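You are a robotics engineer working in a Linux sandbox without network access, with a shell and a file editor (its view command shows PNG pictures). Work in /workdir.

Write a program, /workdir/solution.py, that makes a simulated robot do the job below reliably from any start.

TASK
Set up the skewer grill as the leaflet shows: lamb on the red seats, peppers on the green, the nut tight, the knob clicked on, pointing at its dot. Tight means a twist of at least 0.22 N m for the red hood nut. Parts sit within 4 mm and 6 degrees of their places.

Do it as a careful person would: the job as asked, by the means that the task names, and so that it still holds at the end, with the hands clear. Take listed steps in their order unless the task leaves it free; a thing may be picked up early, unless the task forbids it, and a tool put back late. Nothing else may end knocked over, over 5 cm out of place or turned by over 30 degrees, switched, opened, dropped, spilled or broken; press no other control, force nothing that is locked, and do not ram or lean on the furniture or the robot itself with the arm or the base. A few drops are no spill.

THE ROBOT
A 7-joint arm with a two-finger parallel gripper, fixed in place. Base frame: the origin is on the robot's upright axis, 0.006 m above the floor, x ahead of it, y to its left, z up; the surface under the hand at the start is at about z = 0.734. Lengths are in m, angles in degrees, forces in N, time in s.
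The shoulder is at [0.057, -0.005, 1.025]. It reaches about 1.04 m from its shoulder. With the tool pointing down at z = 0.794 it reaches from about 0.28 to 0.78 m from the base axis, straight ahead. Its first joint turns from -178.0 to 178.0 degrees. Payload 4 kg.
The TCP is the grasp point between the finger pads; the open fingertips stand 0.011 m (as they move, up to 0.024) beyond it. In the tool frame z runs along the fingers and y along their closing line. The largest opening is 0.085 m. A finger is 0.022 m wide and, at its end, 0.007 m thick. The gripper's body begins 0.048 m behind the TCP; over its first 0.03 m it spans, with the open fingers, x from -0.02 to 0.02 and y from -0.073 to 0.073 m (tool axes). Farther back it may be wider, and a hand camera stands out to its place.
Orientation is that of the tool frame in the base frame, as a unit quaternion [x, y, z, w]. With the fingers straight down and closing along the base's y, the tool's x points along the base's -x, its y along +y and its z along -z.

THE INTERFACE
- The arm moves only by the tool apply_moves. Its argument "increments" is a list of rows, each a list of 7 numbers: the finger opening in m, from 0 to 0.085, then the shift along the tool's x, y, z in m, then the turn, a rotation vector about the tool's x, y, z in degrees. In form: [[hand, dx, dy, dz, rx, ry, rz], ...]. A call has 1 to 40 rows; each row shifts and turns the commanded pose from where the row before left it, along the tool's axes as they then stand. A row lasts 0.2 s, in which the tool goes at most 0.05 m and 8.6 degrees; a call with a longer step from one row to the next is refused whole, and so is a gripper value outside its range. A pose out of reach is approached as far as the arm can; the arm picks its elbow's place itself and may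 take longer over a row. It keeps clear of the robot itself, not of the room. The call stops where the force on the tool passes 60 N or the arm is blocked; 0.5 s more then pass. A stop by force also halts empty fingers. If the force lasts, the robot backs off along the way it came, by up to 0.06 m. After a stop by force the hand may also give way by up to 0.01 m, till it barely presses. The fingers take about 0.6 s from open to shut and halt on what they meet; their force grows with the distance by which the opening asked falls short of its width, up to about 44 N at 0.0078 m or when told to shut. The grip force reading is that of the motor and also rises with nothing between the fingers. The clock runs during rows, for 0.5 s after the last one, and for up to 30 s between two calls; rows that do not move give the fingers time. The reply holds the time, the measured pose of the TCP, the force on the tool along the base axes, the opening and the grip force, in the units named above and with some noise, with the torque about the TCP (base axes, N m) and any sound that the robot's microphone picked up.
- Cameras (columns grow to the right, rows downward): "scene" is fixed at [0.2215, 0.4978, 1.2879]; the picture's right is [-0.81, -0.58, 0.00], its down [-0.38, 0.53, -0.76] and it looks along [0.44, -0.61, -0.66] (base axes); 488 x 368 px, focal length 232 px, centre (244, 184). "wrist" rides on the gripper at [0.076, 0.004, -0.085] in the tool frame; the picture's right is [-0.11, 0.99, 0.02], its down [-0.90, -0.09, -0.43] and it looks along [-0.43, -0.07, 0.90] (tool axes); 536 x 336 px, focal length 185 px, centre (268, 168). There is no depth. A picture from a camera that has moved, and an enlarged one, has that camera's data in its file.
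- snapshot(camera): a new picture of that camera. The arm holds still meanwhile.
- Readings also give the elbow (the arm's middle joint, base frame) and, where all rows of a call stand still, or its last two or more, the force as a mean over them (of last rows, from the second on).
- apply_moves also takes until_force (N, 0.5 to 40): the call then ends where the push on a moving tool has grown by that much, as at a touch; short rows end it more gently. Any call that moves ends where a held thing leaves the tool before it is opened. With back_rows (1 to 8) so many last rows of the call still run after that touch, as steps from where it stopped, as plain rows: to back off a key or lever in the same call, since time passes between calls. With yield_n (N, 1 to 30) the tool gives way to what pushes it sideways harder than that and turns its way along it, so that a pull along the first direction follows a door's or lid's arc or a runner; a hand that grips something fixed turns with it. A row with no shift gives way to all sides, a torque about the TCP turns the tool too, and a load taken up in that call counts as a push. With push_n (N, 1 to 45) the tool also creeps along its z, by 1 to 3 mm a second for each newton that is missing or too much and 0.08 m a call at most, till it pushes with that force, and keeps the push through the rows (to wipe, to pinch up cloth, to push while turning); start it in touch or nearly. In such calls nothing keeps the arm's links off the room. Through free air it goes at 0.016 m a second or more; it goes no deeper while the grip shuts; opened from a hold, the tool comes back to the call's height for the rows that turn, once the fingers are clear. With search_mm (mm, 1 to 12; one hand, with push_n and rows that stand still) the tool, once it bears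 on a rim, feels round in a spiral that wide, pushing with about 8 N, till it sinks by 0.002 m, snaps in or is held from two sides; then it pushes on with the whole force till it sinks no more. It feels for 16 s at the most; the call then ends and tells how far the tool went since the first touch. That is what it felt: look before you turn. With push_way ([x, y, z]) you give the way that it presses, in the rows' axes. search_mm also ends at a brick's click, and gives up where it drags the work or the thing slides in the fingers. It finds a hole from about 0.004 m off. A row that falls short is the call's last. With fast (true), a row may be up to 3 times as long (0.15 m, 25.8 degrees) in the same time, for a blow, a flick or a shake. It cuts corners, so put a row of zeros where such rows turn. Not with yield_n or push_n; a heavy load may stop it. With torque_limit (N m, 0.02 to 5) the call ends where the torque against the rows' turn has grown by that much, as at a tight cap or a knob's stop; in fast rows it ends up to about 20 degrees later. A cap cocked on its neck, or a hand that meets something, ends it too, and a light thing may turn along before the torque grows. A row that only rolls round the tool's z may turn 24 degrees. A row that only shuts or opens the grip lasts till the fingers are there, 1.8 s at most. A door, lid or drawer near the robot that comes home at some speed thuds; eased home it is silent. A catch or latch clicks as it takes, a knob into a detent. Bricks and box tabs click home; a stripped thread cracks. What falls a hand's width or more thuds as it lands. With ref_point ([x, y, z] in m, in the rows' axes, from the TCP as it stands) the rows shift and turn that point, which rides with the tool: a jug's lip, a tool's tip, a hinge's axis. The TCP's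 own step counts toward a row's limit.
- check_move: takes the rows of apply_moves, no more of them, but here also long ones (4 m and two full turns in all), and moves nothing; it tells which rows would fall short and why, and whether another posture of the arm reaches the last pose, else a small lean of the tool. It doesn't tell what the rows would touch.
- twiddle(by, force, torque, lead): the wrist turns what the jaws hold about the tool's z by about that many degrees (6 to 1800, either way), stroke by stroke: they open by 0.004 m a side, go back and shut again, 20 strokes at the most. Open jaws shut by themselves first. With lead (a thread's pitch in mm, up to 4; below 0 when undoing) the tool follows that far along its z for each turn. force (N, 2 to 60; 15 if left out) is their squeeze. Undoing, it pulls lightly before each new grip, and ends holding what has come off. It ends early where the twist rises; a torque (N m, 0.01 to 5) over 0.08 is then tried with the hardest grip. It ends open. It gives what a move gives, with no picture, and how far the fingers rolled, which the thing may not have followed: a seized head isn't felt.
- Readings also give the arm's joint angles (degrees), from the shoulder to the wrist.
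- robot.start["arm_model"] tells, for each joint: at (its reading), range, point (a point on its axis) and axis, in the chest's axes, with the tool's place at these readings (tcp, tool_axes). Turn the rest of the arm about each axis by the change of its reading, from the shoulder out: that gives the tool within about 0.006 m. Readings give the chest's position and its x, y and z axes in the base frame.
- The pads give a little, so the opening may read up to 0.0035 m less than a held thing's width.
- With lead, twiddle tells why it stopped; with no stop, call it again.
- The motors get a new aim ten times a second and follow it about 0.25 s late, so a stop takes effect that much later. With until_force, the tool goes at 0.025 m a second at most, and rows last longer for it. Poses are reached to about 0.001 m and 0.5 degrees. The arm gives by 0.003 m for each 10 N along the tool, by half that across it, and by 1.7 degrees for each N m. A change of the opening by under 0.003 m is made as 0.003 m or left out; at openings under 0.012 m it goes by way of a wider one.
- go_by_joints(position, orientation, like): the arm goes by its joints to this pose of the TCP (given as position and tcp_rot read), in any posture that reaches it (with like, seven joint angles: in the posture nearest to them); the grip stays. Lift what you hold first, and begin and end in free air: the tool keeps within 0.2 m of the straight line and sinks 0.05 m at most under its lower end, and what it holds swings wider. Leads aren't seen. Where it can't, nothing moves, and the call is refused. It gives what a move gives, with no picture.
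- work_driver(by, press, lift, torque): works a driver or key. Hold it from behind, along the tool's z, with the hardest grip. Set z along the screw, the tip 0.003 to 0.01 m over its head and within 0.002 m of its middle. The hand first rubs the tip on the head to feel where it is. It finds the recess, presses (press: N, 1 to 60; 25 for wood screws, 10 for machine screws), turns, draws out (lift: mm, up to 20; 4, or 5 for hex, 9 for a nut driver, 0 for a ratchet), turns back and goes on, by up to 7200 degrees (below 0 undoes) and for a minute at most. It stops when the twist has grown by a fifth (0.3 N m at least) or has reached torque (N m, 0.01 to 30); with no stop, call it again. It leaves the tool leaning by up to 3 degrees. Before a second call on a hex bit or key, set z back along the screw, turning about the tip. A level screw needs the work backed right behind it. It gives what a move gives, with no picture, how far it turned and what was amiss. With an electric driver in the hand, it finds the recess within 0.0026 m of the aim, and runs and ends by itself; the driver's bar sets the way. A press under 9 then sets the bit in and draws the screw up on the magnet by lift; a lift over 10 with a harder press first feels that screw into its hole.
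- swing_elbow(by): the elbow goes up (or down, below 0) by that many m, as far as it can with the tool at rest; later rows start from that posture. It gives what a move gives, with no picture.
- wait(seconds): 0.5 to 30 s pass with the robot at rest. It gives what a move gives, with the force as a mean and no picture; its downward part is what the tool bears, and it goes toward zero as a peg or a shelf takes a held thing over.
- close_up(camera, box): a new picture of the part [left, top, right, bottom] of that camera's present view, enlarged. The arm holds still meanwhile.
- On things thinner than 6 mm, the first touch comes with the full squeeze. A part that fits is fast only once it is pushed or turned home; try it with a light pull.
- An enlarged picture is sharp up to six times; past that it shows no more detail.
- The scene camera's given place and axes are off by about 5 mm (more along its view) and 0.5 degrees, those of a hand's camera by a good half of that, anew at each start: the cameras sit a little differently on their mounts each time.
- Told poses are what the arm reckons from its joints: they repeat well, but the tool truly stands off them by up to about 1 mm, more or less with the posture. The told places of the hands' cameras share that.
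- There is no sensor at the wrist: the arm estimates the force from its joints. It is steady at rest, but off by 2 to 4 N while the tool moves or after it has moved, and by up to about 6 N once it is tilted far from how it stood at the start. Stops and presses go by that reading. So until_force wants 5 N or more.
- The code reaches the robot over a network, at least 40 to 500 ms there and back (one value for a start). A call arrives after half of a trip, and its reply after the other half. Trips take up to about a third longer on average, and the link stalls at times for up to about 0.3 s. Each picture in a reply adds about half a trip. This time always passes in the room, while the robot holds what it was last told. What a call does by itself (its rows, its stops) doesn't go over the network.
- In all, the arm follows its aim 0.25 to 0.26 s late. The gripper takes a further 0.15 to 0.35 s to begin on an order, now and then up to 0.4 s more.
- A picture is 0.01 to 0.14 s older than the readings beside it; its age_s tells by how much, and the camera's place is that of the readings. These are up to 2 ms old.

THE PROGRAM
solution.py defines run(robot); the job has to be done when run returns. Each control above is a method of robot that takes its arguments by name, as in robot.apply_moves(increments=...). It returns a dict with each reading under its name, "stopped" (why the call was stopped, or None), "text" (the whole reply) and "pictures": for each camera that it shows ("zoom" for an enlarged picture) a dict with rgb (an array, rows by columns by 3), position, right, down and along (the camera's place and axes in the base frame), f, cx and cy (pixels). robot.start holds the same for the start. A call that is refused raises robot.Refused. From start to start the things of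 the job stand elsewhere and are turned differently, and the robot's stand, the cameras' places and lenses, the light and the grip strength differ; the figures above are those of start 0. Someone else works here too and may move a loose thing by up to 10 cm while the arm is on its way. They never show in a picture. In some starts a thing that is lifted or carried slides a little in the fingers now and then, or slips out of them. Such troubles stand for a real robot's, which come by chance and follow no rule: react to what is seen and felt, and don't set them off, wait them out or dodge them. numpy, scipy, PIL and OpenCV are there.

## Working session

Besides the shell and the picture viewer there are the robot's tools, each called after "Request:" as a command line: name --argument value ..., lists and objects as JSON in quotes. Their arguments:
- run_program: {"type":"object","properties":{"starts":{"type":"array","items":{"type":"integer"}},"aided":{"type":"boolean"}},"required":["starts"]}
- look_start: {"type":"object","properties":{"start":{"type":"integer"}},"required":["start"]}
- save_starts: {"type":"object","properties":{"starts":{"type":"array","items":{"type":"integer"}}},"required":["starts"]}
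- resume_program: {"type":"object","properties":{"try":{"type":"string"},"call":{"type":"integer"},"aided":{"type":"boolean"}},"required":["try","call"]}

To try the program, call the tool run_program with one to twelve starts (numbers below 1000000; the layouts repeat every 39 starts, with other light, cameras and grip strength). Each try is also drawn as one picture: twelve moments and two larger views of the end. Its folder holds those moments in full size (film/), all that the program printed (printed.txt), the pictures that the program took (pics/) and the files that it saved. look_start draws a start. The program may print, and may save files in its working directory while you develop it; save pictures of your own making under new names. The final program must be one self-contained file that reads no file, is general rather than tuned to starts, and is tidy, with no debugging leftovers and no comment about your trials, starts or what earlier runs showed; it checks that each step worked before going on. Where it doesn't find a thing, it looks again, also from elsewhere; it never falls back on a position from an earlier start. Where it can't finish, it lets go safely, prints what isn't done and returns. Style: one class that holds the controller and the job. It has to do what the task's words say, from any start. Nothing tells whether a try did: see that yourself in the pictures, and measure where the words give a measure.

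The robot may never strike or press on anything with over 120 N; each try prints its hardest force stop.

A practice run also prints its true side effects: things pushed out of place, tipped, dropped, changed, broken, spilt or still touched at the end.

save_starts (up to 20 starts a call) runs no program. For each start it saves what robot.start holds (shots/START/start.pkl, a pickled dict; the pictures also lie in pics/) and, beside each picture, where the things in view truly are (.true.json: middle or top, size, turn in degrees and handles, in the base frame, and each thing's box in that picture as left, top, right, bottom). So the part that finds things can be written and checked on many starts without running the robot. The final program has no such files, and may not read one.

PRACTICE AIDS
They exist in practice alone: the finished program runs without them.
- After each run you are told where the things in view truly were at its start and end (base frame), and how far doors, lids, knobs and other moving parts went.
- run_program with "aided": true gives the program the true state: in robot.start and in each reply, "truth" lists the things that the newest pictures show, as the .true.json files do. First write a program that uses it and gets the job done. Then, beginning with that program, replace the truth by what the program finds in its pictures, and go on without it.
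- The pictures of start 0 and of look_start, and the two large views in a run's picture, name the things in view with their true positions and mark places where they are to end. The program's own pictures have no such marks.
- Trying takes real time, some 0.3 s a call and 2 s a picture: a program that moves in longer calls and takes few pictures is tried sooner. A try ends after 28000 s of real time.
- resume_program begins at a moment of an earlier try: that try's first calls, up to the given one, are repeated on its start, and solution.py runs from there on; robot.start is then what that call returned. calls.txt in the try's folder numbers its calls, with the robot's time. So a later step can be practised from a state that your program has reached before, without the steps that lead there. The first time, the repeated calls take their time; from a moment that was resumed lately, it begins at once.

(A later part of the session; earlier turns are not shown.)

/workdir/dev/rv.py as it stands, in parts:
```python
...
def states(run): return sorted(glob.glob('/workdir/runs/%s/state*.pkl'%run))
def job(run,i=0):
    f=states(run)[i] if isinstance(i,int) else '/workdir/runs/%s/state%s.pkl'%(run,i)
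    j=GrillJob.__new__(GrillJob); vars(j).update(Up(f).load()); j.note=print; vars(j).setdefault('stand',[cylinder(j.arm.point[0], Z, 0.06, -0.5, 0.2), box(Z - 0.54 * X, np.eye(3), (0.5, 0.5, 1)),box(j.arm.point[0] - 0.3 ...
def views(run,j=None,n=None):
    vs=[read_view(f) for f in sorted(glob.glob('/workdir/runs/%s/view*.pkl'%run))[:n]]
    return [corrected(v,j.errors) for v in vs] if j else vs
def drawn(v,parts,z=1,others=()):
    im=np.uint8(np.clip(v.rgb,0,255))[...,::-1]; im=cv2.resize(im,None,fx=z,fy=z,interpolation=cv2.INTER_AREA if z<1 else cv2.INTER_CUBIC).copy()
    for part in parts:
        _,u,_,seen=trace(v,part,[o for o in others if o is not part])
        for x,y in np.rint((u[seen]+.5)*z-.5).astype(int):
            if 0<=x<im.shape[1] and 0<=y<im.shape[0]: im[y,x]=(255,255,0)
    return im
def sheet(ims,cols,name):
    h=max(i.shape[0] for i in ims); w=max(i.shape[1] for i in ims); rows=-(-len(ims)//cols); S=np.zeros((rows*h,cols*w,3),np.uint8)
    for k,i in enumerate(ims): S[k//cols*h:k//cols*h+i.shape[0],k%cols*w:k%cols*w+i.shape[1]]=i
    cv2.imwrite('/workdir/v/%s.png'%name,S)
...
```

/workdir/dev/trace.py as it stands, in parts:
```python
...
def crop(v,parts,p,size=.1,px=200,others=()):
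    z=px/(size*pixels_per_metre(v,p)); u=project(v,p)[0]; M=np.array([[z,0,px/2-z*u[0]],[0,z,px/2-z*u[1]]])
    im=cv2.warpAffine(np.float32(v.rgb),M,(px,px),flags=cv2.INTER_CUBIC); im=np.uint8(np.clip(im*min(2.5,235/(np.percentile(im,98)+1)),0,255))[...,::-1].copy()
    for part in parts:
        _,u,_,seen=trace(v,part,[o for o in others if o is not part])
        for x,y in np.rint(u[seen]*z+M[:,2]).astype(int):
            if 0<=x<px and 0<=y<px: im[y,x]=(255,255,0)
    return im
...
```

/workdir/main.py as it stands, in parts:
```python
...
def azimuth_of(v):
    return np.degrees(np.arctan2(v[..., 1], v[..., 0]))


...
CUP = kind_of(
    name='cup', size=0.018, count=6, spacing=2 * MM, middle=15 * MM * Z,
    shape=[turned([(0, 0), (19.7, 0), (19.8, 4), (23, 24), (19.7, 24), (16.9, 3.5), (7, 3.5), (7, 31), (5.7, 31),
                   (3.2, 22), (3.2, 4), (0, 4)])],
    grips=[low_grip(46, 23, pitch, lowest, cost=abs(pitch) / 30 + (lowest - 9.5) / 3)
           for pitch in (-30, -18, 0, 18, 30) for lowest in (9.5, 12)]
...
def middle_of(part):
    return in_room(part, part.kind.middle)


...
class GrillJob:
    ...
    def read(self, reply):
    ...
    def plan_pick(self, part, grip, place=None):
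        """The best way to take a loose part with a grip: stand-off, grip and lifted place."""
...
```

Request:
run_program --starts '[53,54,55,57,58,62]'

```text
start 53: the program ran to its end; ended at 1675 s after 961 calls; force stops 0; side effects: none; picture: runs/029_start53/film.png
truly, at the start (base frame, m): skewer grill middle [0.473, 0.204, 0.846], turned -74.0 degrees; drip cup middle [0.288, 0.592, 0.76], turned 142.0 degrees; drip cup middle [0.306, 0.467, 0.76], turned 150.0 degrees; drip cup middle [0.29, 0.397, 0.76], turned 105.0 degrees; drip cup middle [0.4, 0.552, 0.76], turned 77.0 degrees; drip cup middle [0.408, 0.468, 0.76], turned 19.0 degrees; drip cup middle [0.365, 0.378, 0.76], turned -148.0 degrees; lamb skewer middle [0.604, 0.085, 0.818], turned -80.0 degrees; pepper skewer middle [0.733, 0.034, 0.751], turned -24.0 degrees; lamb skewer middle [0.612, 0.045, 0.818], turned -80.0 degrees; pepper skewer middle [0.636, -0.084, 0.818], turned -77.0 degrees; lamb skewer middle [0.566, -0.04, 0.76], turned 28.0 degrees; pepper skewer middle [0.695, -0.113, 0.752], turned 159.0 degrees; heater guard middle [0.476, 0.605, 0.798], turned -35.0 degrees; grill hood middle [0.374, -0.04, 0.759], turned -47.0 degrees; red hood nut middle [0.581, 0.493, 0.746], turned -158.0 degrees
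truly, at the end (base frame, m): skewer grill middle [0.473, 0.204, 0.846], turned -74.0 degrees; drip cup middle [0.455, 0.166, 0.789], turned -107.0 degrees; drip cup middle [0.437, 0.227, 0.789], turned -85.0 degrees; drip cup middle [0.515, 0.152, 0.789], turned -142.0 degrees; drip cup middle [0.558, 0.197, 0.789], turned 13.0 degrees; drip cup middle [0.541, 0.255, 0.789], turned -126.0 degrees; lamb skewer middle [0.518, 0.149, 0.851], turned -87.0 degrees; pepper skewer middle [0.452, 0.162, 0.851], turned -3.0 degrees; lamb skewer middle [0.538, 0.252, 0.851], turned 134.0 degrees; pepper skewer middle [0.558, 0.202, 0.851], turned -43.0 degrees; lamb skewer middle [0.44, 0.23, 0.851], turned -26.0 degrees; heater guard middle [0.497, 0.212, 0.837], turned -36.0 degrees; grill hood middle [0.498, 0.211, 0.933], turned -74.0 degrees; red hood nut middle [0.497, 0.211, 0.958], turned 114.0 degrees; orange timer knob middle [0.379, 0.177, 0.777], turned -75.0 degrees; skewer board middle [0.502, -0.044, 0.754], turned -80.0 degrees
Mishap: the pepper skewer slipped out of the fingers.
The grill is set up.

start 54: the program ran to its end; ended at 1243 s after 854 calls; force stops 0; side effects: none; picture: runs/029_start54/film.png
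truly, at the start (base frame, m): skewer grill middle [0.491, 0.122, 0.864], turned -104.0 degrees; drip cup middle [0.45, 0.492, 0.774], turned 141.0 degrees; drip cup middle [0.432, 0.396, 0.774], turned -165.0 degrees; drip cup middle [0.407, 0.343, 0.774], turned 8.0 degrees; drip cup middle [0.533, 0.48, 0.774], turned 90.0 degrees; drip cup middle [0.559, 0.355, 0.774], turned 151.0 degrees; drip cup middle [0.493, 0.294, 0.774], turned 171.0 degrees; lamb skewer middle [0.578, -0.227, 0.834], turned -98.0 degrees; pepper skewer middle [0.638, -0.161, 0.766], turned -26.0 degrees; lamb skewer middle [0.665, 0.0, 0.764], turned 145.0 degrees; pepper skewer middle [0.578, -0.063, 0.834], turned -109.0 degrees; lamb skewer middle [0.589, -0.137, 0.834], turned -98.0 degrees; pepper skewer middle [0.571, -0.272, 0.834], turned -98.0 degrees; heater guard middle [0.738, 0.468, 0.814], turned 41.0 degrees; grill hood middle [0.386, -0.236, 0.774], turned -48.0 degrees; red hood nut middle [0.622, 0.36, 0.77], turned -114.0 degrees
truly, at the end (base frame, m): skewer grill middle [0.491, 0.122, 0.864], turned -104.0 degrees; drip cup middle [0.454, 0.099, 0.805], turned 126.0 degrees; drip cup middle [0.501, 0.054, 0.805], turned 74.0 degrees; drip cup middle [0.532, 0.178, 0.805], turned 3.0 degrees; drip cup middle [0.47, 0.16, 0.805], turned -105.0 degrees; drip cup middle [0.579, 0.135, 0.805], turned 152.0 degrees; drip cup middle [0.563, 0.072, 0.805], turned 157.0 degrees; lamb skewer middle [0.502, 0.049, 0.869], turned 112.0 degrees; pepper skewer middle [0.449, 0.099, 0.869], turned 72.0 degrees; lamb skewer middle [0.468, 0.163, 0.869], turned 128.0 degrees; pepper skewer middle [0.531, 0.181, 0.869], turned 120.0 degrees; lamb skewer middle [0.58, 0.132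, 0.869], turned -44.0 degrees; pepper skewer middle [0.564, 0.068, 0.869], turned -66.0 degrees; heater guard middle [0.516, 0.116, 0.855], turned -7.0 degrees; grill hood middle [0.517, 0.117, 0.954], turned -44.0 degrees; red hood nut middle [0.517, 0.116, 0.981], turned -72.0 degrees
The grill is set up.

start 55: the program ran to its end; ended at 1491 s after 933 calls; force stops 0; side effects: none; picture: runs/029_start55/film.png
truly, at the start (base frame, m): skewer grill middle [0.522, 0.016, 0.858], turned -98.0 degrees; drip cup middle [0.53, 0.366, 0.77], turned 46.0 degrees; drip cup middle [0.507, 0.305, 0.77], turned -155.0 degrees; drip cup middle [0.468, 0.241, 0.77], turned 144.0 degrees; drip cup middle [0.587, 0.373, 0.77], turned -4.0 degrees; drip cup middle [0.61, 0.27, 0.77], turned -62.0 degrees; drip cup middle [0.536, 0.181, 0.77], turned -7.0 degrees; lamb skewer middle [0.674, -0.163, 0.829], turned -91.0 degrees; pepper skewer middle [0.665, -0.209, 0.829], turned -101.0 degrees; lamb skewer middle [0.647, -0.296, 0.829], turned -101.0 degrees; pepper skewer middle [0.638, -0.34, 0.829], turned -101.0 degrees; lamb skewer middle [0.709, -0.279, 0.76], turned -9.0 degrees; pepper skewer middle [0.695, -0.392, 0.761], turned 137.0 degrees; heater guard middle [0.834, 0.283, 0.809], turned 38.0 degrees; grill hood middle [0.388, -0.204, 0.769], turned -2.0 degrees; red hood nut middle [0.674, 0.133, 0.766], turned 137.0 degrees
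truly, at the end (base frame, m): skewer grill middle [0.522, 0.017, 0.858], turned -98.0 degrees; drip cup middle [0.489, -0.01, 0.8], turned 32.0 degrees; drip cup middle [0.608, 0.036, 0.8], turned 160.0 degrees; drip cup middle [0.54, -0.05, 0.8], turned 112.0 degrees; drip cup middle [0.498, 0.053, 0.8], turned 79.0 degrees; drip cup middle [0.599, -0.026, 0.8], turned -57.0 degrees; lamb skewer middle [0.611, 0.04, 0.863], turned -78.0 degrees; pepper skewer middle [0.596, -0.023, 0.863], turned 69.0 degrees; lamb skewer middle [0.539, -0.046, 0.863], turned 72.0 degrees; lamb skewer middle [0.496, 0.056, 0.863], turned -3.0 degrees; pepper skewer middle [0.487, -0.006, 0.863], turned -123.0 degrees; heater guard middle [0.548, 0.014, 0.849], turned -29.0 degrees; grill hood middle [0.549, 0.013, 0.948], turned 9.0 degrees; red hood nut middle [0.548, 0.013, 0.974], turned 135.0 degrees; orange timer knob middle [0.422, 0.031, 0.788], turned -98.0 degrees; skewer board middle [0.525, -0.251, 0.763], turned -101.0 degrees
Mishap: the knob did not click on.
The grill is set up.

start 57: the program ran to its end; ended at 2012 s after 1201 calls; force stops 0; side effects: none; picture: runs/029_start57/film.png
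truly, at the start (base frame, m): skewer grill middle [0.63, 0.029, 0.856], turned -78.0 degrees; drip cup middle [0.492, 0.374, 0.768], turned 112.0 degrees; drip cup middle [0.497, 0.281, 0.768], turned -126.0 degrees; drip cup middle [0.523, 0.229, 0.768], turned -10.0 degrees; drip cup middle [0.601, 0.349, 0.768], turned 29.0 degrees; drip cup middle [0.598, 0.284, 0.768], turned -31.0 degrees; drip cup middle [0.632, 0.235, 0.768], turned -122.0 degrees; lamb skewer middle [0.706, -0.112, 0.827], turned -91.0 degrees; pepper skewer middle [0.705, -0.247, 0.827], turned -72.0 degrees; lamb skewer middle [0.706, -0.155, 0.827], turned -74.0 degrees; pepper skewer middle [0.682, -0.287, 0.827], turned -96.0 degrees; lamb skewer middle [0.772, -0.173, 0.758], turned 17.0 degrees; pepper skewer middle [0.759, -0.387, 0.759], turned -29.0 degrees; heater guard middle [0.801, 0.344, 0.807], turned 61.0 degrees; grill hood middle [0.461, -0.169, 0.767], turned -109.0 degrees; red hood nut middle [0.707, 0.284, 0.763], turned -101.0 degrees
truly, at the end (base frame, m): skewer grill middle [0.63, 0.029, 0.856], turned -78.0 degrees; drip cup middle [0.67, -0.028, 0.797], turned 8.0 degrees; drip cup middle [0.703, 0.078, 0.797], turned -130.0 degrees; drip cup middle [0.609, -0.008, 0.797], turned 158.0 degrees; drip cup middle [0.595, 0.053, 0.797], turned -109.0 degrees; drip cup middle [0.716, 0.015, 0.797], turned -48.0 degrees; lamb skewer middle [0.702, 0.076, 0.861], turned 143.0 degrees; lamb skewer middle [0.668, -0.032, 0.861], turned 166.0 degrees; pepper skewer middle [0.72, 0.016, 0.861], turned -67.0 degrees; lamb skewer middle [0.596, 0.058, 0.861], turned -36.0 degrees; pepper skewer middle [0.609, -0.013, 0.861], turned 150.0 degrees; heater guard middle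 [0.654, 0.035, 0.847], turned -17.0 degrees; grill hood middle [0.655, 0.034, 0.945], turned -33.0 degrees; red hood nut middle [0.655, 0.034, 0.971], turned -140.0 degrees; orange timer knob middle [0.531, 0.008, 0.786], turned -78.0 degrees; skewer board middle [0.578, -0.225, 0.761], turned -91.0 degrees
Mishap: the cup is not where it was.
Mishap: the guard slipped out of the fingers.
Mishap: the lamb skewer slipped out of the fingers.
Mishap: the lamb skewer is not where it was.
The grill is set up.

start 58: the program ran to its end; ended at 1773 s after 1243 calls; force stops 0; side effects: none; picture: runs/029_start58/film.png
truly, at the start (base frame, m): skewer grill middle [0.575, -0.013, 0.848], turned -99.0 degrees; drip cup middle [0.631, 0.348, 0.759], turned -173.0 degrees; drip cup middle [0.517, 0.262, 0.749], turned 11.0 degrees; drip cup middle [0.692, 0.132, 0.759], turned -101.0 degrees; drip cup middle [0.702, 0.277, 0.759], turned -69.0 degrees; drip cup middle [0.612, 0.27, 0.759], turned 96.0 degrees; drip cup middle [0.634, 0.179, 0.759], turned 114.0 degrees; lamb skewer middle [0.624, -0.172, 0.819], turned -95.0 degrees; pepper skewer middle [0.612, -0.308, 0.819], turned -105.0 degrees; lamb skewer middle [0.701, -0.244, 0.75], turned 155.0 degrees; pepper skewer middle [0.608, -0.352, 0.819], turned -104.0 degrees; lamb skewer middle [0.741, -0.249, 0.75], turned 133.0 degrees; pepper skewer middle [0.672, -0.424, 0.751], turned -68.0 degrees; heater guard middle [0.853, 0.218, 0.799], turned -32.0 degrees; grill hood middle [0.435, -0.245, 0.759], turned -152.0 degrees; red hood nut middle [0.689, 0.205, 0.755], turned -151.0 degrees
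truly, at the end (base frame, m): skewer grill middle [0.575, -0.013, 0.848], turned -99.0 degrees; drip cup middle [0.592, -0.08, 0.789], turned 5.0 degrees; drip cup middle [0.661, 0.005, 0.789], turned 63.0 degrees; drip cup middle [0.551, 0.022, 0.789], turned 119.0 degrees; drip cup middle [0.652, -0.057, 0.789], turned -91.0 degrees; drip cup middle [0.542, -0.041, 0.789], turned -83.0 degrees; lamb skewer middle [0.665, 0.003, 0.852], turned 121.0 degrees; lamb skewer middle [0.547, 0.025, 0.852], turned 15.0 degrees; pepper skewer middle [0.651, -0.061, 0.853], turned -58.0 degrees; lamb skewer middle [0.592, -0.084, 0.853], turned 144.0 degrees; pepper skewer middle [0.545, -0.044, 0.853], turned 75.0 degrees; heater guard middle [0.601, -0.016, 0.839], turned -25.0 degrees; grill hood middle [0.602, -0.017, 0.937], turned -157.0 degrees; red hood nut middle [0.601, -0.017, 0.963], turned 118.0 degrees; orange timer knob middle [0.475, 0.002, 0.777], turned -99.0 degrees; skewer board middle [0.487, -0.274, 0.753], turned -95.0 degrees
Mishap: the cup was not gripped.
Mishap: the lamb skewer is not where it was.
Mishap: the skewer's point is out of sight.
Mishap: the hood slipped out of the fingers.
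The grill is set up.

start 62: the program ran to its end; ended at 642 s after 425 calls; force stops 0; side effects: none; picture: runs/029_start62/film.png
truly, at the start (base frame, m): skewer grill middle [0.5, 0.276, 0.867], turned -62.0 degrees; drip cup middle [0.27, 0.615, 0.763], turned -82.0 degrees; drip cup middle [0.352, 0.488, 0.772], turned -106.0 degrees; drip cup middle [0.322, 0.416, 0.763], turned 157.0 degrees; drip cup middle [0.397, 0.573, 0.772], turned -65.0 degrees; drip cup middle [0.446, 0.504, 0.772], turned 64.0 degrees; drip cup middle [0.488, 0.45, 0.772], turned -54.0 degrees; lamb skewer middle [0.676, 0.134, 0.837], turned -83.0 degrees; pepper skewer middle [0.695, -0.008, 0.837], turned -90.0 degrees; lamb skewer middle [0.703, -0.054, 0.837], turned -83.0 degrees; pepper skewer middle [0.684, 0.087, 0.837], turned -83.0 degrees; lamb skewer middle [0.689, 0.04, 0.837], turned -83.0 degrees; pepper skewer middle [0.774, -0.045, 0.764], turned 14.0 degrees; heater guard middle [0.581, 0.632, 0.815], turned -128.0 degrees; grill hood middle [0.522, -0.08, 0.773], turned 117.0 degrees; red hood nut middle [0.463, 0.562, 0.768], turned 50.0 degrees
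truly, at the end (base frame, m): skewer grill middle [0.5, 0.276, 0.867], turned -62.0 degrees; drip cup middle [0.27, 0.615, 0.763], turned -82.0 degrees; drip cup middle [0.557, 0.229, 0.805], turned 141.0 degrees; drip cup middle [0.493, 0.35, 0.805], turned 157.0 degrees; drip cup middle [0.458, 0.29, 0.805], turned -124.0 degrees; drip cup middle [0.592, 0.287, 0.805], turned 38.0 degrees; drip cup middle [0.561, 0.347, 0.805], turned 98.0 degrees; lamb skewer middle [0.676, 0.134, 0.837], turned -83.0 degrees; pepper skewer middle [0.695, -0.008, 0.837], turned -90.0 degrees; lamb skewer middle [0.703, -0.054, 0.837], turned -83.0 degrees; pepper skewer middle [0.684, 0.087, 0.837], turned -83.0 degrees; lamb skewer middle [0.689, 0.04, 0.837], turned -83.0 degrees; pepper skewer middle [0.774, -0.045, 0.764], turned 14.0 degrees; heater guard middle [0.581, 0.632, 0.815], turned -128.0 degrees; grill hood middle [0.522, -0.08, 0.773], turned 117.0 degrees; red hood nut middle [0.463, 0.562, 0.768], turned 50.0 degrees
Mishap: no cup can be gripped.
Mishap: no cup can be gripped.
Mishap: no cup can be gripped.
Mishap: no cup can be gripped.
Mishap: no cup can be gripped.
Mishap: no cup can be gripped.
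Not done: cup, guard, pepper skewer, lamb skewer, pepper skewer, lamb skewer, pepper skewer, lamb skewer, hood, nut, knob
```

```bash
cd /workdir && ./lg 029_start62 029_start53 029_start54 029_start55 029_start57 029_start58 | cut -c1-200 | grep -v -E "parts $|torque grew|row 6: sank" | head -130
```

```text
== 029_start62 974/642 refused 2
#89 16 parts lea:0.34/31 boa:0.44/0 lam:0.48/2 hoo:0.48/1 cup:0.48/2 cup:0.47/1 cup:0.47/0 cup:0.45/1 cup:0.48/87
  ok: cup@89 cup@117 cup@144 cup@172
#195 height 3.79
  ok: cup@199
#219 grill 0.31 711 [0.5 -1. 0.]
#227 MISHAP no cup can be gripped
#276 MISHAP no cup can be gripped
#300 MISHAP no cup can be gripped
#325 MISHAP no cup can be gripped
#349 MISHAP no cup can be gripped
#373 MISHAP no cup can be gripped
#423 END ['cup', 'guard', 'pepper', 'lamb', 'pepper', 'lamb', 'pepper', 'lamb', 'hood', 'nut', 'knob'] cpu 296 mem 735
== 029_start53 2389/1644 refused 2
  ok: cup@89 cup@119 cup@149 cup@175 cup@203 cup@230 gua@258 pep@290
call 300 {'row 7: the held thing left the tool'} F [3.3, -1.1, -1.8]
#300 MISHAP the pepper slipped out of the fingers
  ok: +p pep@348 lam@384 pep@424 lam@467 lam@507 pep*@544
#563 hold 0.27 [2.1 -0.4 1.7] [0. 0. -0.]
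  ok: +p pep@595 hoo@660 nut@698
  ok: kno@858
#870 hold 0.84 [0.205 0.059 -0.411] [1. 3. 0.7]
#879 height 9.46
#881 searched 1.31
#898 pointer 0.72 [-0.255 0.298 0.952] 0.14
#939 END [] cpu 262 mem 721
== 029_start54 1770/1217 refused 3
  ok: cup@88 cup@113 cup@141 cup@167 cup@194 cup@221 gua@246 lam@275 pep@315 pep@352 lam@392 pep@430 lam*@467 +l lam@512 hoo@579 nut@616
  ok: kno@750
#763 hold 0.83 [-0.1 0.2 1.1] [0.4 0.9 3.5]
#773 height 8.5
#775 searched 0.21
#791 pointer 0.77 [-0.265 0.393 0.804] -3.03
#832 END [] cpu 155 mem 728
== 029_start55 2032/1460 refused 5
#89 16 parts boa:0.44/0
  ok: cup@89 cup@116 cup@142 cup@169 cup@192 cup@220 gua@243 lam@274 pep@309 pep@348 lam@389 pep@430 lam*@467
#479 hold 0.6 [5.2 1.9 8.9] [-0. -0. -0.]
  ok: +l lam@510 hoo@569 nut@606
  ok: kno@746
#786 pointer 0.81 [-0.952 0.949 0.478] 1.51
#801 MISHAP the knob did not click on
#867 pointer 0.78 [-0.9 1.1 0.6] 3.34
#907 END [] cpu 176 mem 743
== 029_start57 2544/1976 refused 9
#89 16 parts boa:0.45/0
  ok: cup@89
#93 pregrasp 0.54 0.03 [0.002 -0.003 0.042]
#93 MISHAP the cup is not where it was
  ok: +c cup@142 cup@168 cup@199 cup@225 cup@254
#272 hold 0.73 [-0.8 1.3 -0.5] [-3.1 -0.5 1.]
  ok: cup@284 gua@313
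call 326 {'row 12: the held thing left the tool'} F [-2.0, 2.5, -1.7]
#326 MISHAP the guard slipped out of the fingers
  ok: +g gua@374 lam@405
call 417 {'row 12: the held thing left the tool'} F [-0.1, 1.3, -0.5]
#417 MISHAP the lamb slipped out of the fingers
  ok: +l +l pep@466 lam@502 pep@542 pep*@584 +p pep@630 lam*@671 +l lam@716 lam*@757
#765 pregrasp 0.51 0.37 [0.108 -0.044 0.382]
#765 MISHAP the lamb is not where it was
  ok: lam*@814 +l lam@864 hoo@928 nut@965
  ok: kno@1084
#1099 hold 0.82 [0.567 0.293 0.082] [-1.8 3.1 1.]
#1110 height 8.11
#1112 searched 0.44
#1129 pointer 0.77 [-0.028 -0.198 0.232] 0.44
#1169 END [] cpu 229 mem 728
== 029_start58 2374/1744 refused 11
  ok: cup@89
#104 MISHAP the cup was not gripped
  ok: +c cup@153 cup@180 cup@205 cup@233 cup@260 cup@287 gua@314 pep@345 lam@381 pep@421 lam*@462 +l lam@511 lam*@556
#562 pregrasp 0.62 0.38 [0.057 0.193 0.006]
#562 MISHAP the lamb is not where it was
  ok: lam@613
#637 point 0.18 [84.1 1.2 32.9]
#637 MISHAP the's point is out of sight
  ok: +l lam@719 pep*@757 +p pep@803
#827 hold 0.64 [-1.4 -0. 4.8] [-0. -0. 0.]
  ok: hoo@865
call 882 go_by_joints {'stopped': 'the held thing left the tool', 'heard': 'thud'} F [-2.6, -1.2, 3.2]
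#882 MISHAP the hood slipped out of the fingers
  ok: +h hoo@930 nut@966
  ok: kno@1123
#1136 hold 0.83 [0.099 0.105 0.786] [3.1 1.9 -0.7]
#1150 height 8.96
#1152 searched 0.93
#1170 pointer 0.73 [0.202 0.089 0.386] -3.84
#1211 END [] cpu 221 mem 720
```

```bash
cd /workdir && cat > /tmp/a.py <<'E'
exec(open('dev/rv.py').read())
run='029_start62'
print([s[-8:-4] for s in states(run)])
j=job(run,'0276'); 
for p in j.loose:
    if p.kind is CUP: print(middle_of(p),p.axes[:,2],p.score); cup=p
print('table',j.table.origin,azimuth_of(j.table.axes[:,0]),j.table.score,(middle_of(cup)-j.table.origin)@j.table.axes, j.grill.origin, j.grill.scale)
ims=[crop(v,[cup],middle_of(cup),.14,300) for v in cup.views]
vs=views(run,j,5)
ims+=[drawn(v,[cup,j.table],300/v.rgb.shape[0]) for v in vs[2:5]]
sheet(ims,3,'a')
for g in CUP.grips: print(np.round(g.tool[:,2],2),j.plan_pick(cup,g).cost)
E
python /tmp/a.py
```

```text
['0000', '0089', '0117', '0144', '0172', '0199', '0227', '0276', '0300', '0325', '0349', '0373', '0423']
[0.795 0.824 0.774] [-0.951  0.303  0.055] 0.4770050503375306
table [0.72  0.34  0.746] 14.515326013249613 0.6597198471656982 [0.194 0.45  0.028] [0.526 0.289 0.746] 1.0568767022762593
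[-0.5   0.   -0.87] inf
[-0.5   0.   -0.87] inf
[-0.31  0.   -0.95] inf
[-0.31  0.   -0.95] inf
[ 0.  0. -1.] inf
[ 0.  0. -1.] inf
[ 0.31  0.   -0.95] inf
[ 0.31  0.   -0.95] inf
[ 0.5   0.   -0.87] inf
[ 0.5   0.   -0.87] inf
[-0.71  0.    0.71] inf
[-1.  0. -0.] inf
[-0.71  0.   -0.71] inf
[ 0.71  0.   -0.71] inf
[1. 0. 0.] inf
[0.71 0.   0.71] inf
[0. 0. 1.] inf
```

View /workdir/v/a.png

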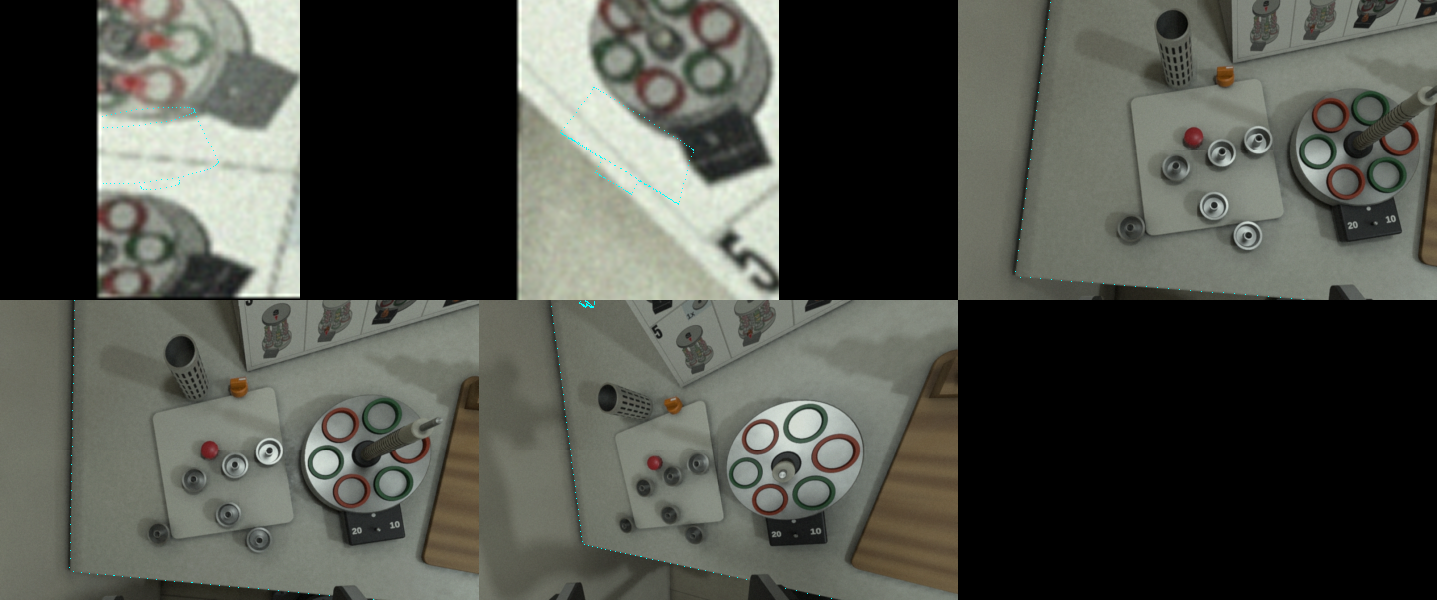

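```bash
cd /workdir && cat src/40_fit.py src/45_search.py
```

```text
# ---------------------------------------------------------------- fitting shapes to pictures

def thing(kind, origin, axes, scale):
    return Record(kind=kind, origin=origin, axes=axes, scale=scale, score=0.0)


def in_room(part, points):
    return part.origin + part.scale * np.asarray(points) @ part.axes.T


def in_part(part, points):
    return (points - part.origin) @ part.axes / part.scale


def unhidden(view, points, others):
    """Whether points are behind none of the other things."""
    seen = np.ones(len(points), bool)
    for other in others:
        local, eye = in_part(other, points), in_part(other, view.eye)
        for piece in other.kind.shape:
            seen &= ~hidden_by(piece, local, eye, -2 * MM)
    return seen


def trace(view, part, others=()):
    """A part's outline in a view: its points, their pixels and normals, and which are in sight."""
    points, tangents = outline(part.kind.shape, in_part(part, view.eye), part.kind.spacing)
    pixels, ahead = (project(view, in_room(part, p))[0] for p in (points, points + 1e-5 * tangents))
    seen = (sample(view.free, pixels) > 0.9) & unhidden(view, in_room(part, points), others)
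    return points, pixels, unit(ahead - pixels)[:, ::-1] * [1, -1], seen


def doubled(normals):
    return np.stack([normals[..., 0] ** 2 - normals[..., 1] ** 2, 2 * normals[..., 0] * normals[..., 1]], -1)


def pixels_per_metre(view, point):
    return view.f / max(project(view, point)[1], 0.06)


def nearest_edges(view, pixels, normals, reach):
    """Along each normal, the offset (pixels) to the likeliest edge within reach, and its weight."""
    offsets = np.arange(-np.ceil(reach) - 1, np.ceil(reach) + 1.1, 0.5)
    field = sample(view.edges, pixels[:, None] + offsets[:, None] * normals[:, None])
    slope = np.sqrt(np.maximum(dot(field, doubled(normals)[:, None]) - 0.6 * norm(field), 0) / 0.4)
    left, here, right = slope[:, :-2], slope[:, 1:-1], slope[:, 2:]
    merit = ((here > left) & (here >= right)) * here / (here + 3) * np.exp(-(offsets[1:-1] / reach) ** 2)
    best = np.arange(len(pixels)), merit.argmax(1)
    fine = 0.25 * (right - left)[best] / np.maximum((2 * here - left - right)[best], 1e-6)
    return offsets[1:-1][best[1]] + np.clip(fine, -0.5, 0.5), (merit[best] > 0) * here[best] ** 2 / (here[best] ** 2 + 3)


def edge_targets(views, part, reach, others):
    """For each view: outline points, normals, where along them the edges lie, and the tolerance."""
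    targets = []
    for view in views:
        points, pixels, normals, seen = trace(view, part, others)
        points, pixels, normals = points[seen], pixels[seen], normals[seen]
        span = np.clip(reach * pixels_per_metre(view, part.origin), 1.5, 25)
        offsets, weights = nearest_edges(view, pixels, normals, span)
        targets.append(Record(view=view, points=points, normals=normals, weights=weights, span=span,
                              places=dot(pixels, normals) + offsets))
    return targets


def solve(targets, locate, spread, value):
    """Robust least squares for values, each about 'spread' from zero, that put outlines on edges."""
    def misses(trial):
        return np.concatenate([(dot(locate(trial, t.view, t.points), t.normals) - t.places) * 3 / t.span
                               for t in targets] + [trial / spread])

    trust = np.concatenate([t.weights for t in targets])
    miss = misses(value)
    slopes = np.array([(misses(value + step) - miss) / step.sum() for step in np.diag(spread * 1e-4)]).T
    change = np.zeros(len(value))
    for _ in range(5):
        now = miss + slopes @ change
        weights = np.ones(len(miss))
        weights[:len(trust)] = trust / (1 + (now[:len(trust)] / 1.5) ** 2) ** 2
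        weighted = slopes.T * weights
        change -= np.linalg.solve(weighted @ slopes, weighted @ now)
    return value + change


def edge_score(views, part, others=()):
    """The share of a part's outline that lies on edges; much of it out of sight counts against it."""
    total = count = 0
    for view in views:
        _, pixels, normals, seen = trace(view, part, others)
        span = max(0.7 * MM * pixels_per_metre(view, part.origin), 1.0)
        offsets, weights = nearest_edges(view, pixels[seen], normals[seen], 1.5 * span)
        total += np.sum(weights * np.exp(-0.5 * (offsets / span) ** 2))
        count += seen.sum() + 0.03 * len(seen)
    return total / max(count, 1)


# ---------------------------------------------------------------- finding things

def middle_of(part):
    return in_room(part, part.kind.middle)


def placed(kind, middle, axes, scale):
    return thing(kind, middle - scale * axes @ kind.middle, axes, scale)


def pivoted(part, height, **traits):
    """A part that fits will turn about the point of its axis at this height."""
    return changed(part, kind=changed(part.kind, middle=height * Z, **traits))


def best_of(parts):
    return max(parts, key=lambda part: part.score)


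def hull_balls(part):
    """Balls that fill a part."""
    rows = []
    for radius, low, high in np.array(part.kind.hull) * MM:
        size = min(radius, (high - low) / 2)
        outs = direction(np.linspace(0, 360, int(9 * (radius - size) / size) + 1, endpoint=False))
        rows += [ball_row(out + (low + size) * Z, out + (high - size) * Z, size) for out in outs * (radius - size)]
    balls = np.unique(np.vstack(rows).round(6), axis=0)
    return np.column_stack([in_room(part, balls[:, :3]), balls[:, 3] * part.scale])


def solids_of(part):
    size = MM * part.scale
    return ([cylinder(part.origin, part.axes[:, 2], *np.multiply(row, size)) for row in part.kind.hull]
            + [box(in_room(part, np.add(low, high) * MM / 2), part.axes, np.subtract(high, low) * size / 2)
               for low, high in part.kind.blocks])


def within(view, points, border=0):
    pixels = project(view, points)[0]
    return np.all((pixels > border) & (pixels < np.array(view.free.shape[::-1]) - border), -1)


def distinct(scores, places, apart, count):
    """Indices of the best-scored places that lie apart from each other."""
    left, chosen = np.argsort(-scores), []
    while len(left) and len(chosen) < count:
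        chosen.append(left[0])
        left = left[norm(places[left] - places[left[0]]) > apart]
    return np.array(chosen, int)


def thinned_outlines(views, part, others=(), most=80):
    """For each view, some outline points (from the part's middle) and their doubled normals."""
    outlines = []
    for view in views:
        points, _, normals, _ = trace(view, part)
        keep = np.flatnonzero(unhidden(view, in_room(part, points), others))
        keep = keep[np.linspace(0, len(keep) - 1, most * len(keep) // max(len(points), 1)).astype(int)]
        outlines.append((view, (points[keep] - part.kind.middle) * part.scale, doubled(normals[keep]) / most))
    return outlines


def outline_scores(outlines, middles, axes, blur):
    """For each pose, how well outlines lie on the edges, these blurred by so many mm."""
    total = count = np.zeros(len(middles))
    for view, points, normals in outlines:
        pixels = project(view, middles[:, None] + points @ transposed(axes))[0]
        field = soft_edges(view, blur * MM * pixels_per_metre(view, middles[0]), pixels)
        total = total + np.einsum('ijk,jk->i', field, normals)
        count = count + sample(view.free, pixels) @ norm(normals)
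    return total / (count + 0.4)


def paint_scores(views, kind, scale, middles, axes):
    """For each pose, the share of a kind's coloured spots that the pictures bear out."""
    points = middles[:, None] + scale * (kind.paint[:, :3] - kind.middle) @ transposed(axes)
    total, count = np.zeros((2, len(middles)))
    for view in views if len(kind.paint) else ():
        seen = np.flatnonzero(within(view, middles, -100))
        column, row = np.clip(np.rint(project(view, points[seen])[0]).astype(int).T, 0,
                              np.reshape(view.free.shape[::-1], (2, 1, 1)) - 1)
        facing = kind.paint[:, 3:6] @ apply(transposed(axes[seen]), unit(view.eye - middles[seen])).T
        weights = ramp(facing, -0.3, 0) * view.free[row, column]
        total[seen] += np.sum(weights * view.colours[row, column, kind.paint[:, 6:].astype(int)], 0)
        count[seen] += weights.sum(0)
    return total / 255 / (count + 0.15 * len(kind.paint) + 0.01)


def stride(kind, spread):
    """How far (mm) the largest of these shifts and turns moves a kind's outline."""
    return max(spread[:3].max(), np.radians(spread[3:].max()) * kind.size / MM)


def climb(kind, merit, middles, axes, spread, rounds, basis=np.eye(3)):
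    """Poses bettered by random steps; each round keeps so many and steps by that share of 'spread'."""
    random = np.random.default_rng(0)
    scores = merit(middles, axes, 1)
    for count, share in rounds:
        pointers = np.hstack([axes[..., 2], axes[..., 0] * (not kind.round)]) * kind.size
        best = distinct(scores, np.hstack([middles, pointers]), 1.5 * share * stride(kind, spread) * MM, count)
        steps = random.normal(size=(len(best), 1000 // len(best), 6)) * spread * share
        steps[:, 0] = 0
        middles = (middles[best, None] + steps[..., :3] @ basis.T * MM).reshape(-1, 3)
        turns, axis = steps[..., 3:] @ basis.T, axes[best, None, :, 2] * kind.round
        axes = (rotation(turns - axis * dot(turns, axis)[..., None]) @ axes[best, None]).reshape(-1, 3, 3)
        scores = merit(middles, axes, share)
    best = scores.argmax()
    return middles[best], axes[best], scores[best]


def leeway(kind, shift):
    """Shifts (mm) and turns that move a kind's outline by about 'shift', as far as it is free to."""
    return np.repeat([shift, np.degrees(shift * MM / kind.size)], 3) * kind.freedom


def refine(views, part, others=(), spread=None, basis=np.eye(3)):
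    """A part fitted to the pictures, by shifts (mm) and turns of about 'spread' along the basis."""
    if not views:
        return changed(part, score=0.0)
    kind, scale = part.kind, part.scale
    spread = leeway(kind, 3) if spread is None else np.array(spread)
    outlines = thinned_outlines(views, part, others, 120)

    def merit(middles, axes, share):
        strayed = np.hstack([(middles - middle_of(part)) @ basis / MM, rotation_vector(axes @ part.axes.T) @ basis])
        return (outline_scores(outlines, middles, axes, 0.7 * max(stride(kind, spread) * share, 1))
                + 0.5 * paint_scores(views, kind, scale, middles, axes) - 0.003 * norm(strayed / (spread + 0.01)) ** 2)

    def posed(value):
        return placed(kind, middle + basis @ value[:3] * MM, rotation(basis @ value[3:]) @ axes, scale)

    middle, axes, _ = climb(kind, merit, middle_of(part)[None], part.axes[None], spread,
                            ((1, 1), (10, 0.7), (8, 0.5), (5, 0.35), (3, 0.2)), basis)
    value = np.zeros(6)
    for reach in (1.5, 1, 1):
        value = solve(edge_targets(views, posed(value), reach * MM, others),
                      lambda trial, view, points: project(view, in_room(posed(trial), points))[0],
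                      np.maximum(spread / 10, 1e-3), value)
    return changed(posed(value), score=edge_score(views, posed(value), others))


def by_colour(views, kind, scale, middles, table, tries=12000):
    """The pose above the table, near one of the likely middles, that best bears out a kind's colours."""
    def merit(middles, axes, _):
        lowest = np.min(middles[:, 2:] + axes[:, 2] @ ends.T, 1)
        return paint_scores(views, kind, scale, middles, axes) - 20 * np.maximum(table - lowest, 0)

    ends = scale * (np.vstack([kind.paint[:, :3], np.zeros(3)]) - kind.middle)
    random = np.random.default_rng(0)
    axes = frame(random.normal(size=(tries, 3)) * random.choice([0.1, 9, 9], (tries, 1)) * kind.freedom[3] + Z)
    middle, axes, score = climb(kind, merit, random.choice(middles, tries), axes @ about(Z, random.uniform(0, 360, tries)),
                                leeway(kind, max(4, 80 * kind.size)),
                                ((100, 1), (60, 1), (40, 0.8), (25, 0.7), (15, 0.5), (10, 0.4), (5, 0.3), (3, 0.2)))
    return changed(placed(kind, middle, axes, scale), score=score)


def blob_scores(views, points, colours, size):
    """How much each point looks like the middle of a patch of these colours and this size."""
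    total = count = 0
    for view in views:
        mask, width = view.colours[..., colours].max(-1) * view.free / np.float32(255), size * view.f / view.distance
        blobs = cv2.GaussianBlur(mask, (0, 0), 0.2 * width) - 0.6 * cv2.blur(mask, (int(2.5 * width),) * 2)
        pixels = project(view, points)[0]
        total, count = total + sample(blobs, pixels), count + sample(view.free, pixels)
    return total / (count + 0.7)


def covered(view, parts):
    """A view in which the pixels of some parts tell nothing of colours any more."""
    mask, colours = np.zeros(view.free.shape, np.uint8), view.colours.copy()
    for part in parts:
        for radius, low, high in part.kind.hull:
            rims = np.vstack([radius * direction(turns(18)) + z * Z for z in (low, high)])
            cv2.fillConvexPoly(mask, cv2.convexHull(np.int32(np.rint(project(view, in_room(part, rims * MM))[0]))), 1)
    colours[mask > 0] = 64
    return changed(view, colours=colours)


def by_edges(views, kind, scale, spots, poses, step, count, plane=(X, Y)):
    """The likeliest poses of a kind, searched in steps (mm) over squares whose middles are 'spots'."""
    shifts = np.column_stack(grid(*[(np.arange(SQUARE) - (SQUARE - 1) / 2) * step * MM] * 2)) @ np.array(plane)
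    found = []
    for spot, (axes, offset) in itertools.product(spots, poses):
        middles, showing = spot + offset + shifts, best_views(views, spot + offset)
        outlines = thinned_outlines(showing, placed(kind, spot + offset, axes, scale))
        scores = (outline_scores(outlines, middles, axes, 0.6 * step)
                  + 0.5 * paint_scores(showing, kind, scale, middles, np.tile(axes, (len(middles), 1, 1))))
        found += [changed(placed(kind, middles[i], axes, scale), score=scores[i])
                  for i in distinct(scores, shifts, 0.03, 3)]
    return [found[i] for i in distinct(np.array([part.score for part in found]),
                                       np.array([middle_of(part) for part in found]), 0.02, count)]


def best_views(views, point, count=4):
    showing = [view for view in views if sample(view.free, project(view, point)[0]) > 0.5]
    return sorted(showing, key=lambda view: norm(view.eye - point))[:count]


def spread_over(centre, radius, step, heights=0):
    """Points of a grid over a disc, at heights above it."""
    along = np.arange(-(radius // step), radius // step + 1) * step
    points = np.column_stack(grid(along, along, heights))
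    return centre + points[norm(points[:, :2]) <= radius]


def clash(part, other):
    """How deep two things reach into each other, thin rods aside."""
    balls = hull_balls(part)
    balls = balls[balls[:, 3] > 4 * MM]
    return max(np.max(balls[:, 3] - distance_to(solid, balls[:, :3])) for solid in solids_of(other))


def chosen(candidates, known, count, least):
    """The best candidates, upright ones rather, that stand clear of each other and of the known things."""
    kept = []
    for part in sorted(candidates, key=lambda part: -part.score * (7 + part.axes[2, 2] * (part.kind not in SKEWERS))):
        if part.score > least and len(kept) < count and all(clash(part, other) < 12 * MM for other in known + kept):
            kept.append(part)
    return kept


def likely_middles(views, kind, centre, radius, known):
    """Free places whose colours suit a kind, their scores, and the views without the known things."""
    points = spread_over(centre, radius, 0.008, np.arange(0.012, 0.02 + kind.middle[2] * 1.1, 0.008))
    views = [covered(view, [other for other in known if len(other.kind.paint)]) for view in views]
    scores = blob_scores(views, points, kind.colours, 0.03)
    points, scores = points[scores > 0.25], scores[scores > 0.25]
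    free = np.all([distance_to(solid, points) > 3 * MM for other in known for solid in solids_of(other)], 0)
    return points[free], scores[free], views


def paint_score(views, part):
    return paint_scores(views, part.kind, part.scale, middle_of(part)[None], part.axes[None])[0]


def find_skewers(views, kind, scale, centre, radius, known, count):
    found = []
    for _ in range(count + 4):
        sure = chosen(found, known, count, kind.sure)
        if len(sure) == count:
            break
        middles, _, masked = likely_middles(views, kind, centre, radius, known + found)
        if not len(middles):
            break
        rough = by_colour(masked, kind, scale, middles, centre[2])
        showing = best_views(views, middle_of(rough))
        part = best_of(refine(showing, rough, known + sure, leeway(kind, shift)) for shift in (2, 3, 5))
        found.append(changed(part, score=part.score * ramp(paint_score(views, part), 0.25, 0.5)))
    return chosen(found, known, count, 0.8 * kind.sure)


def find_parts(views, kind, scale, centre, radius, known, count):
    """Up to 'count' things of a kind that lie on a disc of the table, apart from the known things."""
    if kind in SKEWERS:
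        return find_skewers(views, kind, scale, centre, radius, known, count)
    spots = spread_over(centre, radius + SQUARE * kind.step * MM / 2, SQUARE * kind.step * MM)
    if len(kind.paint):
        middles, scores, _ = likely_middles(views, kind, centre, radius, known)
        spots = middles[distinct(scores, middles, 0.03, 8)] * (X + Y) + centre * Z
    found = []
    for lean, height, azimuths, spins in kind.rests:
        sure = chosen(found, known, count, kind.sure)
        if len(sure) == count:
            break
        poses = [(about(Z, azimuth) @ about(Y, lean) @ about(Z, spin), (height + under) * MM * scale * Z)
                 for azimuth, spin, under in itertools.product(azimuths, spins, (5,) if lean else (0, 10))]
        for part in by_edges(views, kind, scale, spots, poses, kind.step, count + 12):
            showing = best_views(views, middle_of(part))
            if len(showing) > 1 and all(clash(part, other) < 14 * MM for other in known + sure):
                found.append(refine(showing, refine(showing, part, known, leeway(kind, 4)), known))
    return chosen(found, known, count, 0.8 * kind.sure)


def find_grill(views, centre, radius, scale):
    """The likeliest pose of the grill by its coloured seats and dark control box."""
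    points = spread_over(centre, radius, 0.01, GRILL.middle[2])
    spots = points[distinct(blob_scores(views, points, [RED_OR_GREEN], 0.3), points, 0.09, 6)]
    rough = best_of(by_colour(views, GRILL, scale, spread_over(spot, 0.06, 0.003), -np.inf) for spot in spots)
    axes = about(Z, turns(6)) @ rough.axes
    scores = paint_scores(views, GRILL, scale, np.tile(middle_of(rough), (6, 1)), axes)
    return changed(rough, axes=axes[scores.argmax()], score=scores.max())


def calibrate(sightings, grill):
    """The errors of camera and joints, and the grill, from pairs of a view and the grill as fitted to it alone."""
    def posed(value):
        return thing(GRILL, grill.origin + value[13:16] * MM, about(Z, value[16]) @ grill.axes, grill.scale + value[17])

    targets = [edge_targets([view], seen, MM, ())[0] for view, seen in sightings]
    spread = np.array([3] * 3 + [0.3] * 3 + [0.1] * 7 + [30] * 3 + [10, 0.1]) / 3
    value = np.zeros(18)
    for slack in (100, 10, 3, 1, 1):
        value = solve([changed(target, span=target.span * slack) for target in targets],
                      lambda trial, view, points: project(corrected(view, trial[:13]), in_room(posed(trial), points))[0],
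                      spread * slack, value)
    return value[:13], posed(value)


def find_board(views, centre, scale):
    points = spread_over(centre, 0.5, 0.01)
    spot = points[blob_scores(views, points, [WOOD], 0.28).argmax()]
    poses = [(axes, BOARD.middle * Z * scale) for axes in about(Z, turns(90))]
    showing = best_views(views, spot, 6)
    return best_of(refine(showing, refine(showing, part, (), leeway(BOARD, 6)))
                   for part in by_edges(views, BOARD, scale, [spot], poses, 9, 5))


def find_leaflet(views, centre):
    leaning = about(Z, np.arange(-48, 49, 6)) @ about(Y, LEAFLET.lean)
    rough = by_edges(views, LEAFLET, 1.0, spread_over(centre + 0.25 * X, 0.25, 0.16),
                     [(axes, axes @ LEAFLET.middle) for axes in leaning], 8, 6)
    return best_of(refine(views, part, (), leeway(LEAFLET, 8)) for part in rough)


def find_table(views, leaflet):
    poses = [(axes, np.zeros(3)) for axes in about(Z, azimuth_of(leaflet.axes[:, 0]) + np.arange(-20, 20.1, 0.7))]
    return best_of(refine(views, part, (), leeway(TABLE, 8))
                   for part in by_edges(views, TABLE, 1.0, [leaflet.origin], poses, 9, 4))



def point_scores(view, skewer, points, axes):
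    """For each pose of a skewer, how well a picture shows its rod tapering to an end at the point."""
    lines = ((0.6, 0.3), (2.3, 5.4), 0.6), ((2.5, 7), (2.5, 14), 0.4), ((2.5, -5), (2.5, 2), -0.3)
    across = unit(np.cross(axes[..., 2], view.eye - points))
    total = 0
    for (start, end, weight), side in itertools.product(lines, (-1, 1)):
        plane = np.stack([side * across, axes[..., 2]], 1) * MM * skewer.scale
        pixels = project(view, points[:, None] + np.linspace(start, end, 6) @ plane)[0]
        field = sample(view.edges, pixels)
        power = np.maximum(-dot(field, doubled(unit(pixels[:, -1:] - pixels[:, :1]))) - 0.8 * norm(field), 0) * 5
        total = total + weight / 2 * np.mean(np.sqrt(power) / (np.sqrt(power) + 2), 1)
    return total


def sight_point(views, skewer):
    """A held skewer, turned about its handle until its point is where the pictures show it."""
    def poses(axes):
        return in_room(skewer, pivot) - skewer.scale * axes @ pivot, axes

    pivot, pitches = skewer.grip.height * Z, np.arange(-70, 41)
    points, axes = poses(about(Y, pitches) @ skewer.axes)
    colours = paint_scores(views, skewer.kind, skewer.scale, points + skewer.scale * axes @ skewer.kind.middle, axes)
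    rough = pitches[np.argmax(colours + 0.2 * (pitches == 0))]
    pitch, roll = grid(np.arange(-14, 14, 0.2), np.arange(-3, 3, 0.1))
    points, axes = poses(about(Y, rough + pitch) @ about(np.cross(Y, skewer.axes[:, 2]), roll) @ skewer.axes)
    scores = np.mean([point_scores(view, skewer, points, axes) for view in views], 0)
    best = np.argmax(scores - 0.03 * np.log1p(pitch ** 2 / 4 + roll ** 2))
    return changed(skewer, origin=points[best], axes=axes[best], score=scores[best])


def sight_pointer(views, knob, others):
    """A knob on its shaft, turned until its bar and its mark are where the pictures show them."""
    bar = changed(knob, kind=changed(KNOB, shape=[changed(KNOB.shape[0], drawn=None)] + KNOB.shape[1:], spacing=0.7 * MM))
    for spins in (turns(24), np.arange(-8, 9, 2)):
        seen = [refine(views, changed(bar, origin=knob.origin, axes=about(Z, spin) @ bar.axes), others, (0.7, 0.7, 1, 0, 0, 4))
                for spin in spins]
        bar = max(seen, key=lambda part: part.score + 0.5 * paint_score(views, part))
    return changed(bar, kind=KNOB)


def evidence(view, part):
    """How many points of a fitted part's outline a view bears out."""
    return part.score * trace(view, part)[3].sum()


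def sight_hold(view, held):
    """How a part sits in the fingers, where it may have slid or turned; all is in the tool frame."""
    def merit(other):
        return other.score - 0.04 * (other is not kept) - norm(rotation_vector(other.axes @ kept.axes.T)) / 120

    part = pivoted(held, held.grip.height)
    play, plane = leeway(part.kind, 0.6) * (1, 0.6, 1, 0.3, 0.6, 0.3), (X, Z)
    pitches, spins = np.arange(-30, 31, 5), [0]
    if held.kind in SKEWERS:  # only the handle is fitted here, which tells little along the line of sight
        part, play, pitches = pivoted(held, held.grip.height, shape=held.kind.shape[-1:]), np.array([1, 0.5, 1, 0, 0, 0]), [0]
        plane = 0.6 * unit(np.cross(Y, in_room(held, 0.15 * Z) - view.eye)), 0.05 * Y
    elif not held.kind.round:
        play, spins = leeway(part.kind, 0.6), np.arange(-28, 29, 7)
    kept = refine([view], part, (), play)
    poses = [(about(Y, pitch) @ part.axes @ about(Z, spin), np.zeros(3)) for pitch in pitches for spin in spins]
    slid = [refine([view], rough, (), 2 * play)
            for rough in by_edges([view], part.kind, part.scale, [middle_of(part)], poses, 1.8, 3, plane)]
    part = max([kept] + [other for other in slid if evidence(view, other) > evidence(view, kept)], key=merit)
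    return changed(held, origin=part.origin, axes=part.axes, score=part.score)
```

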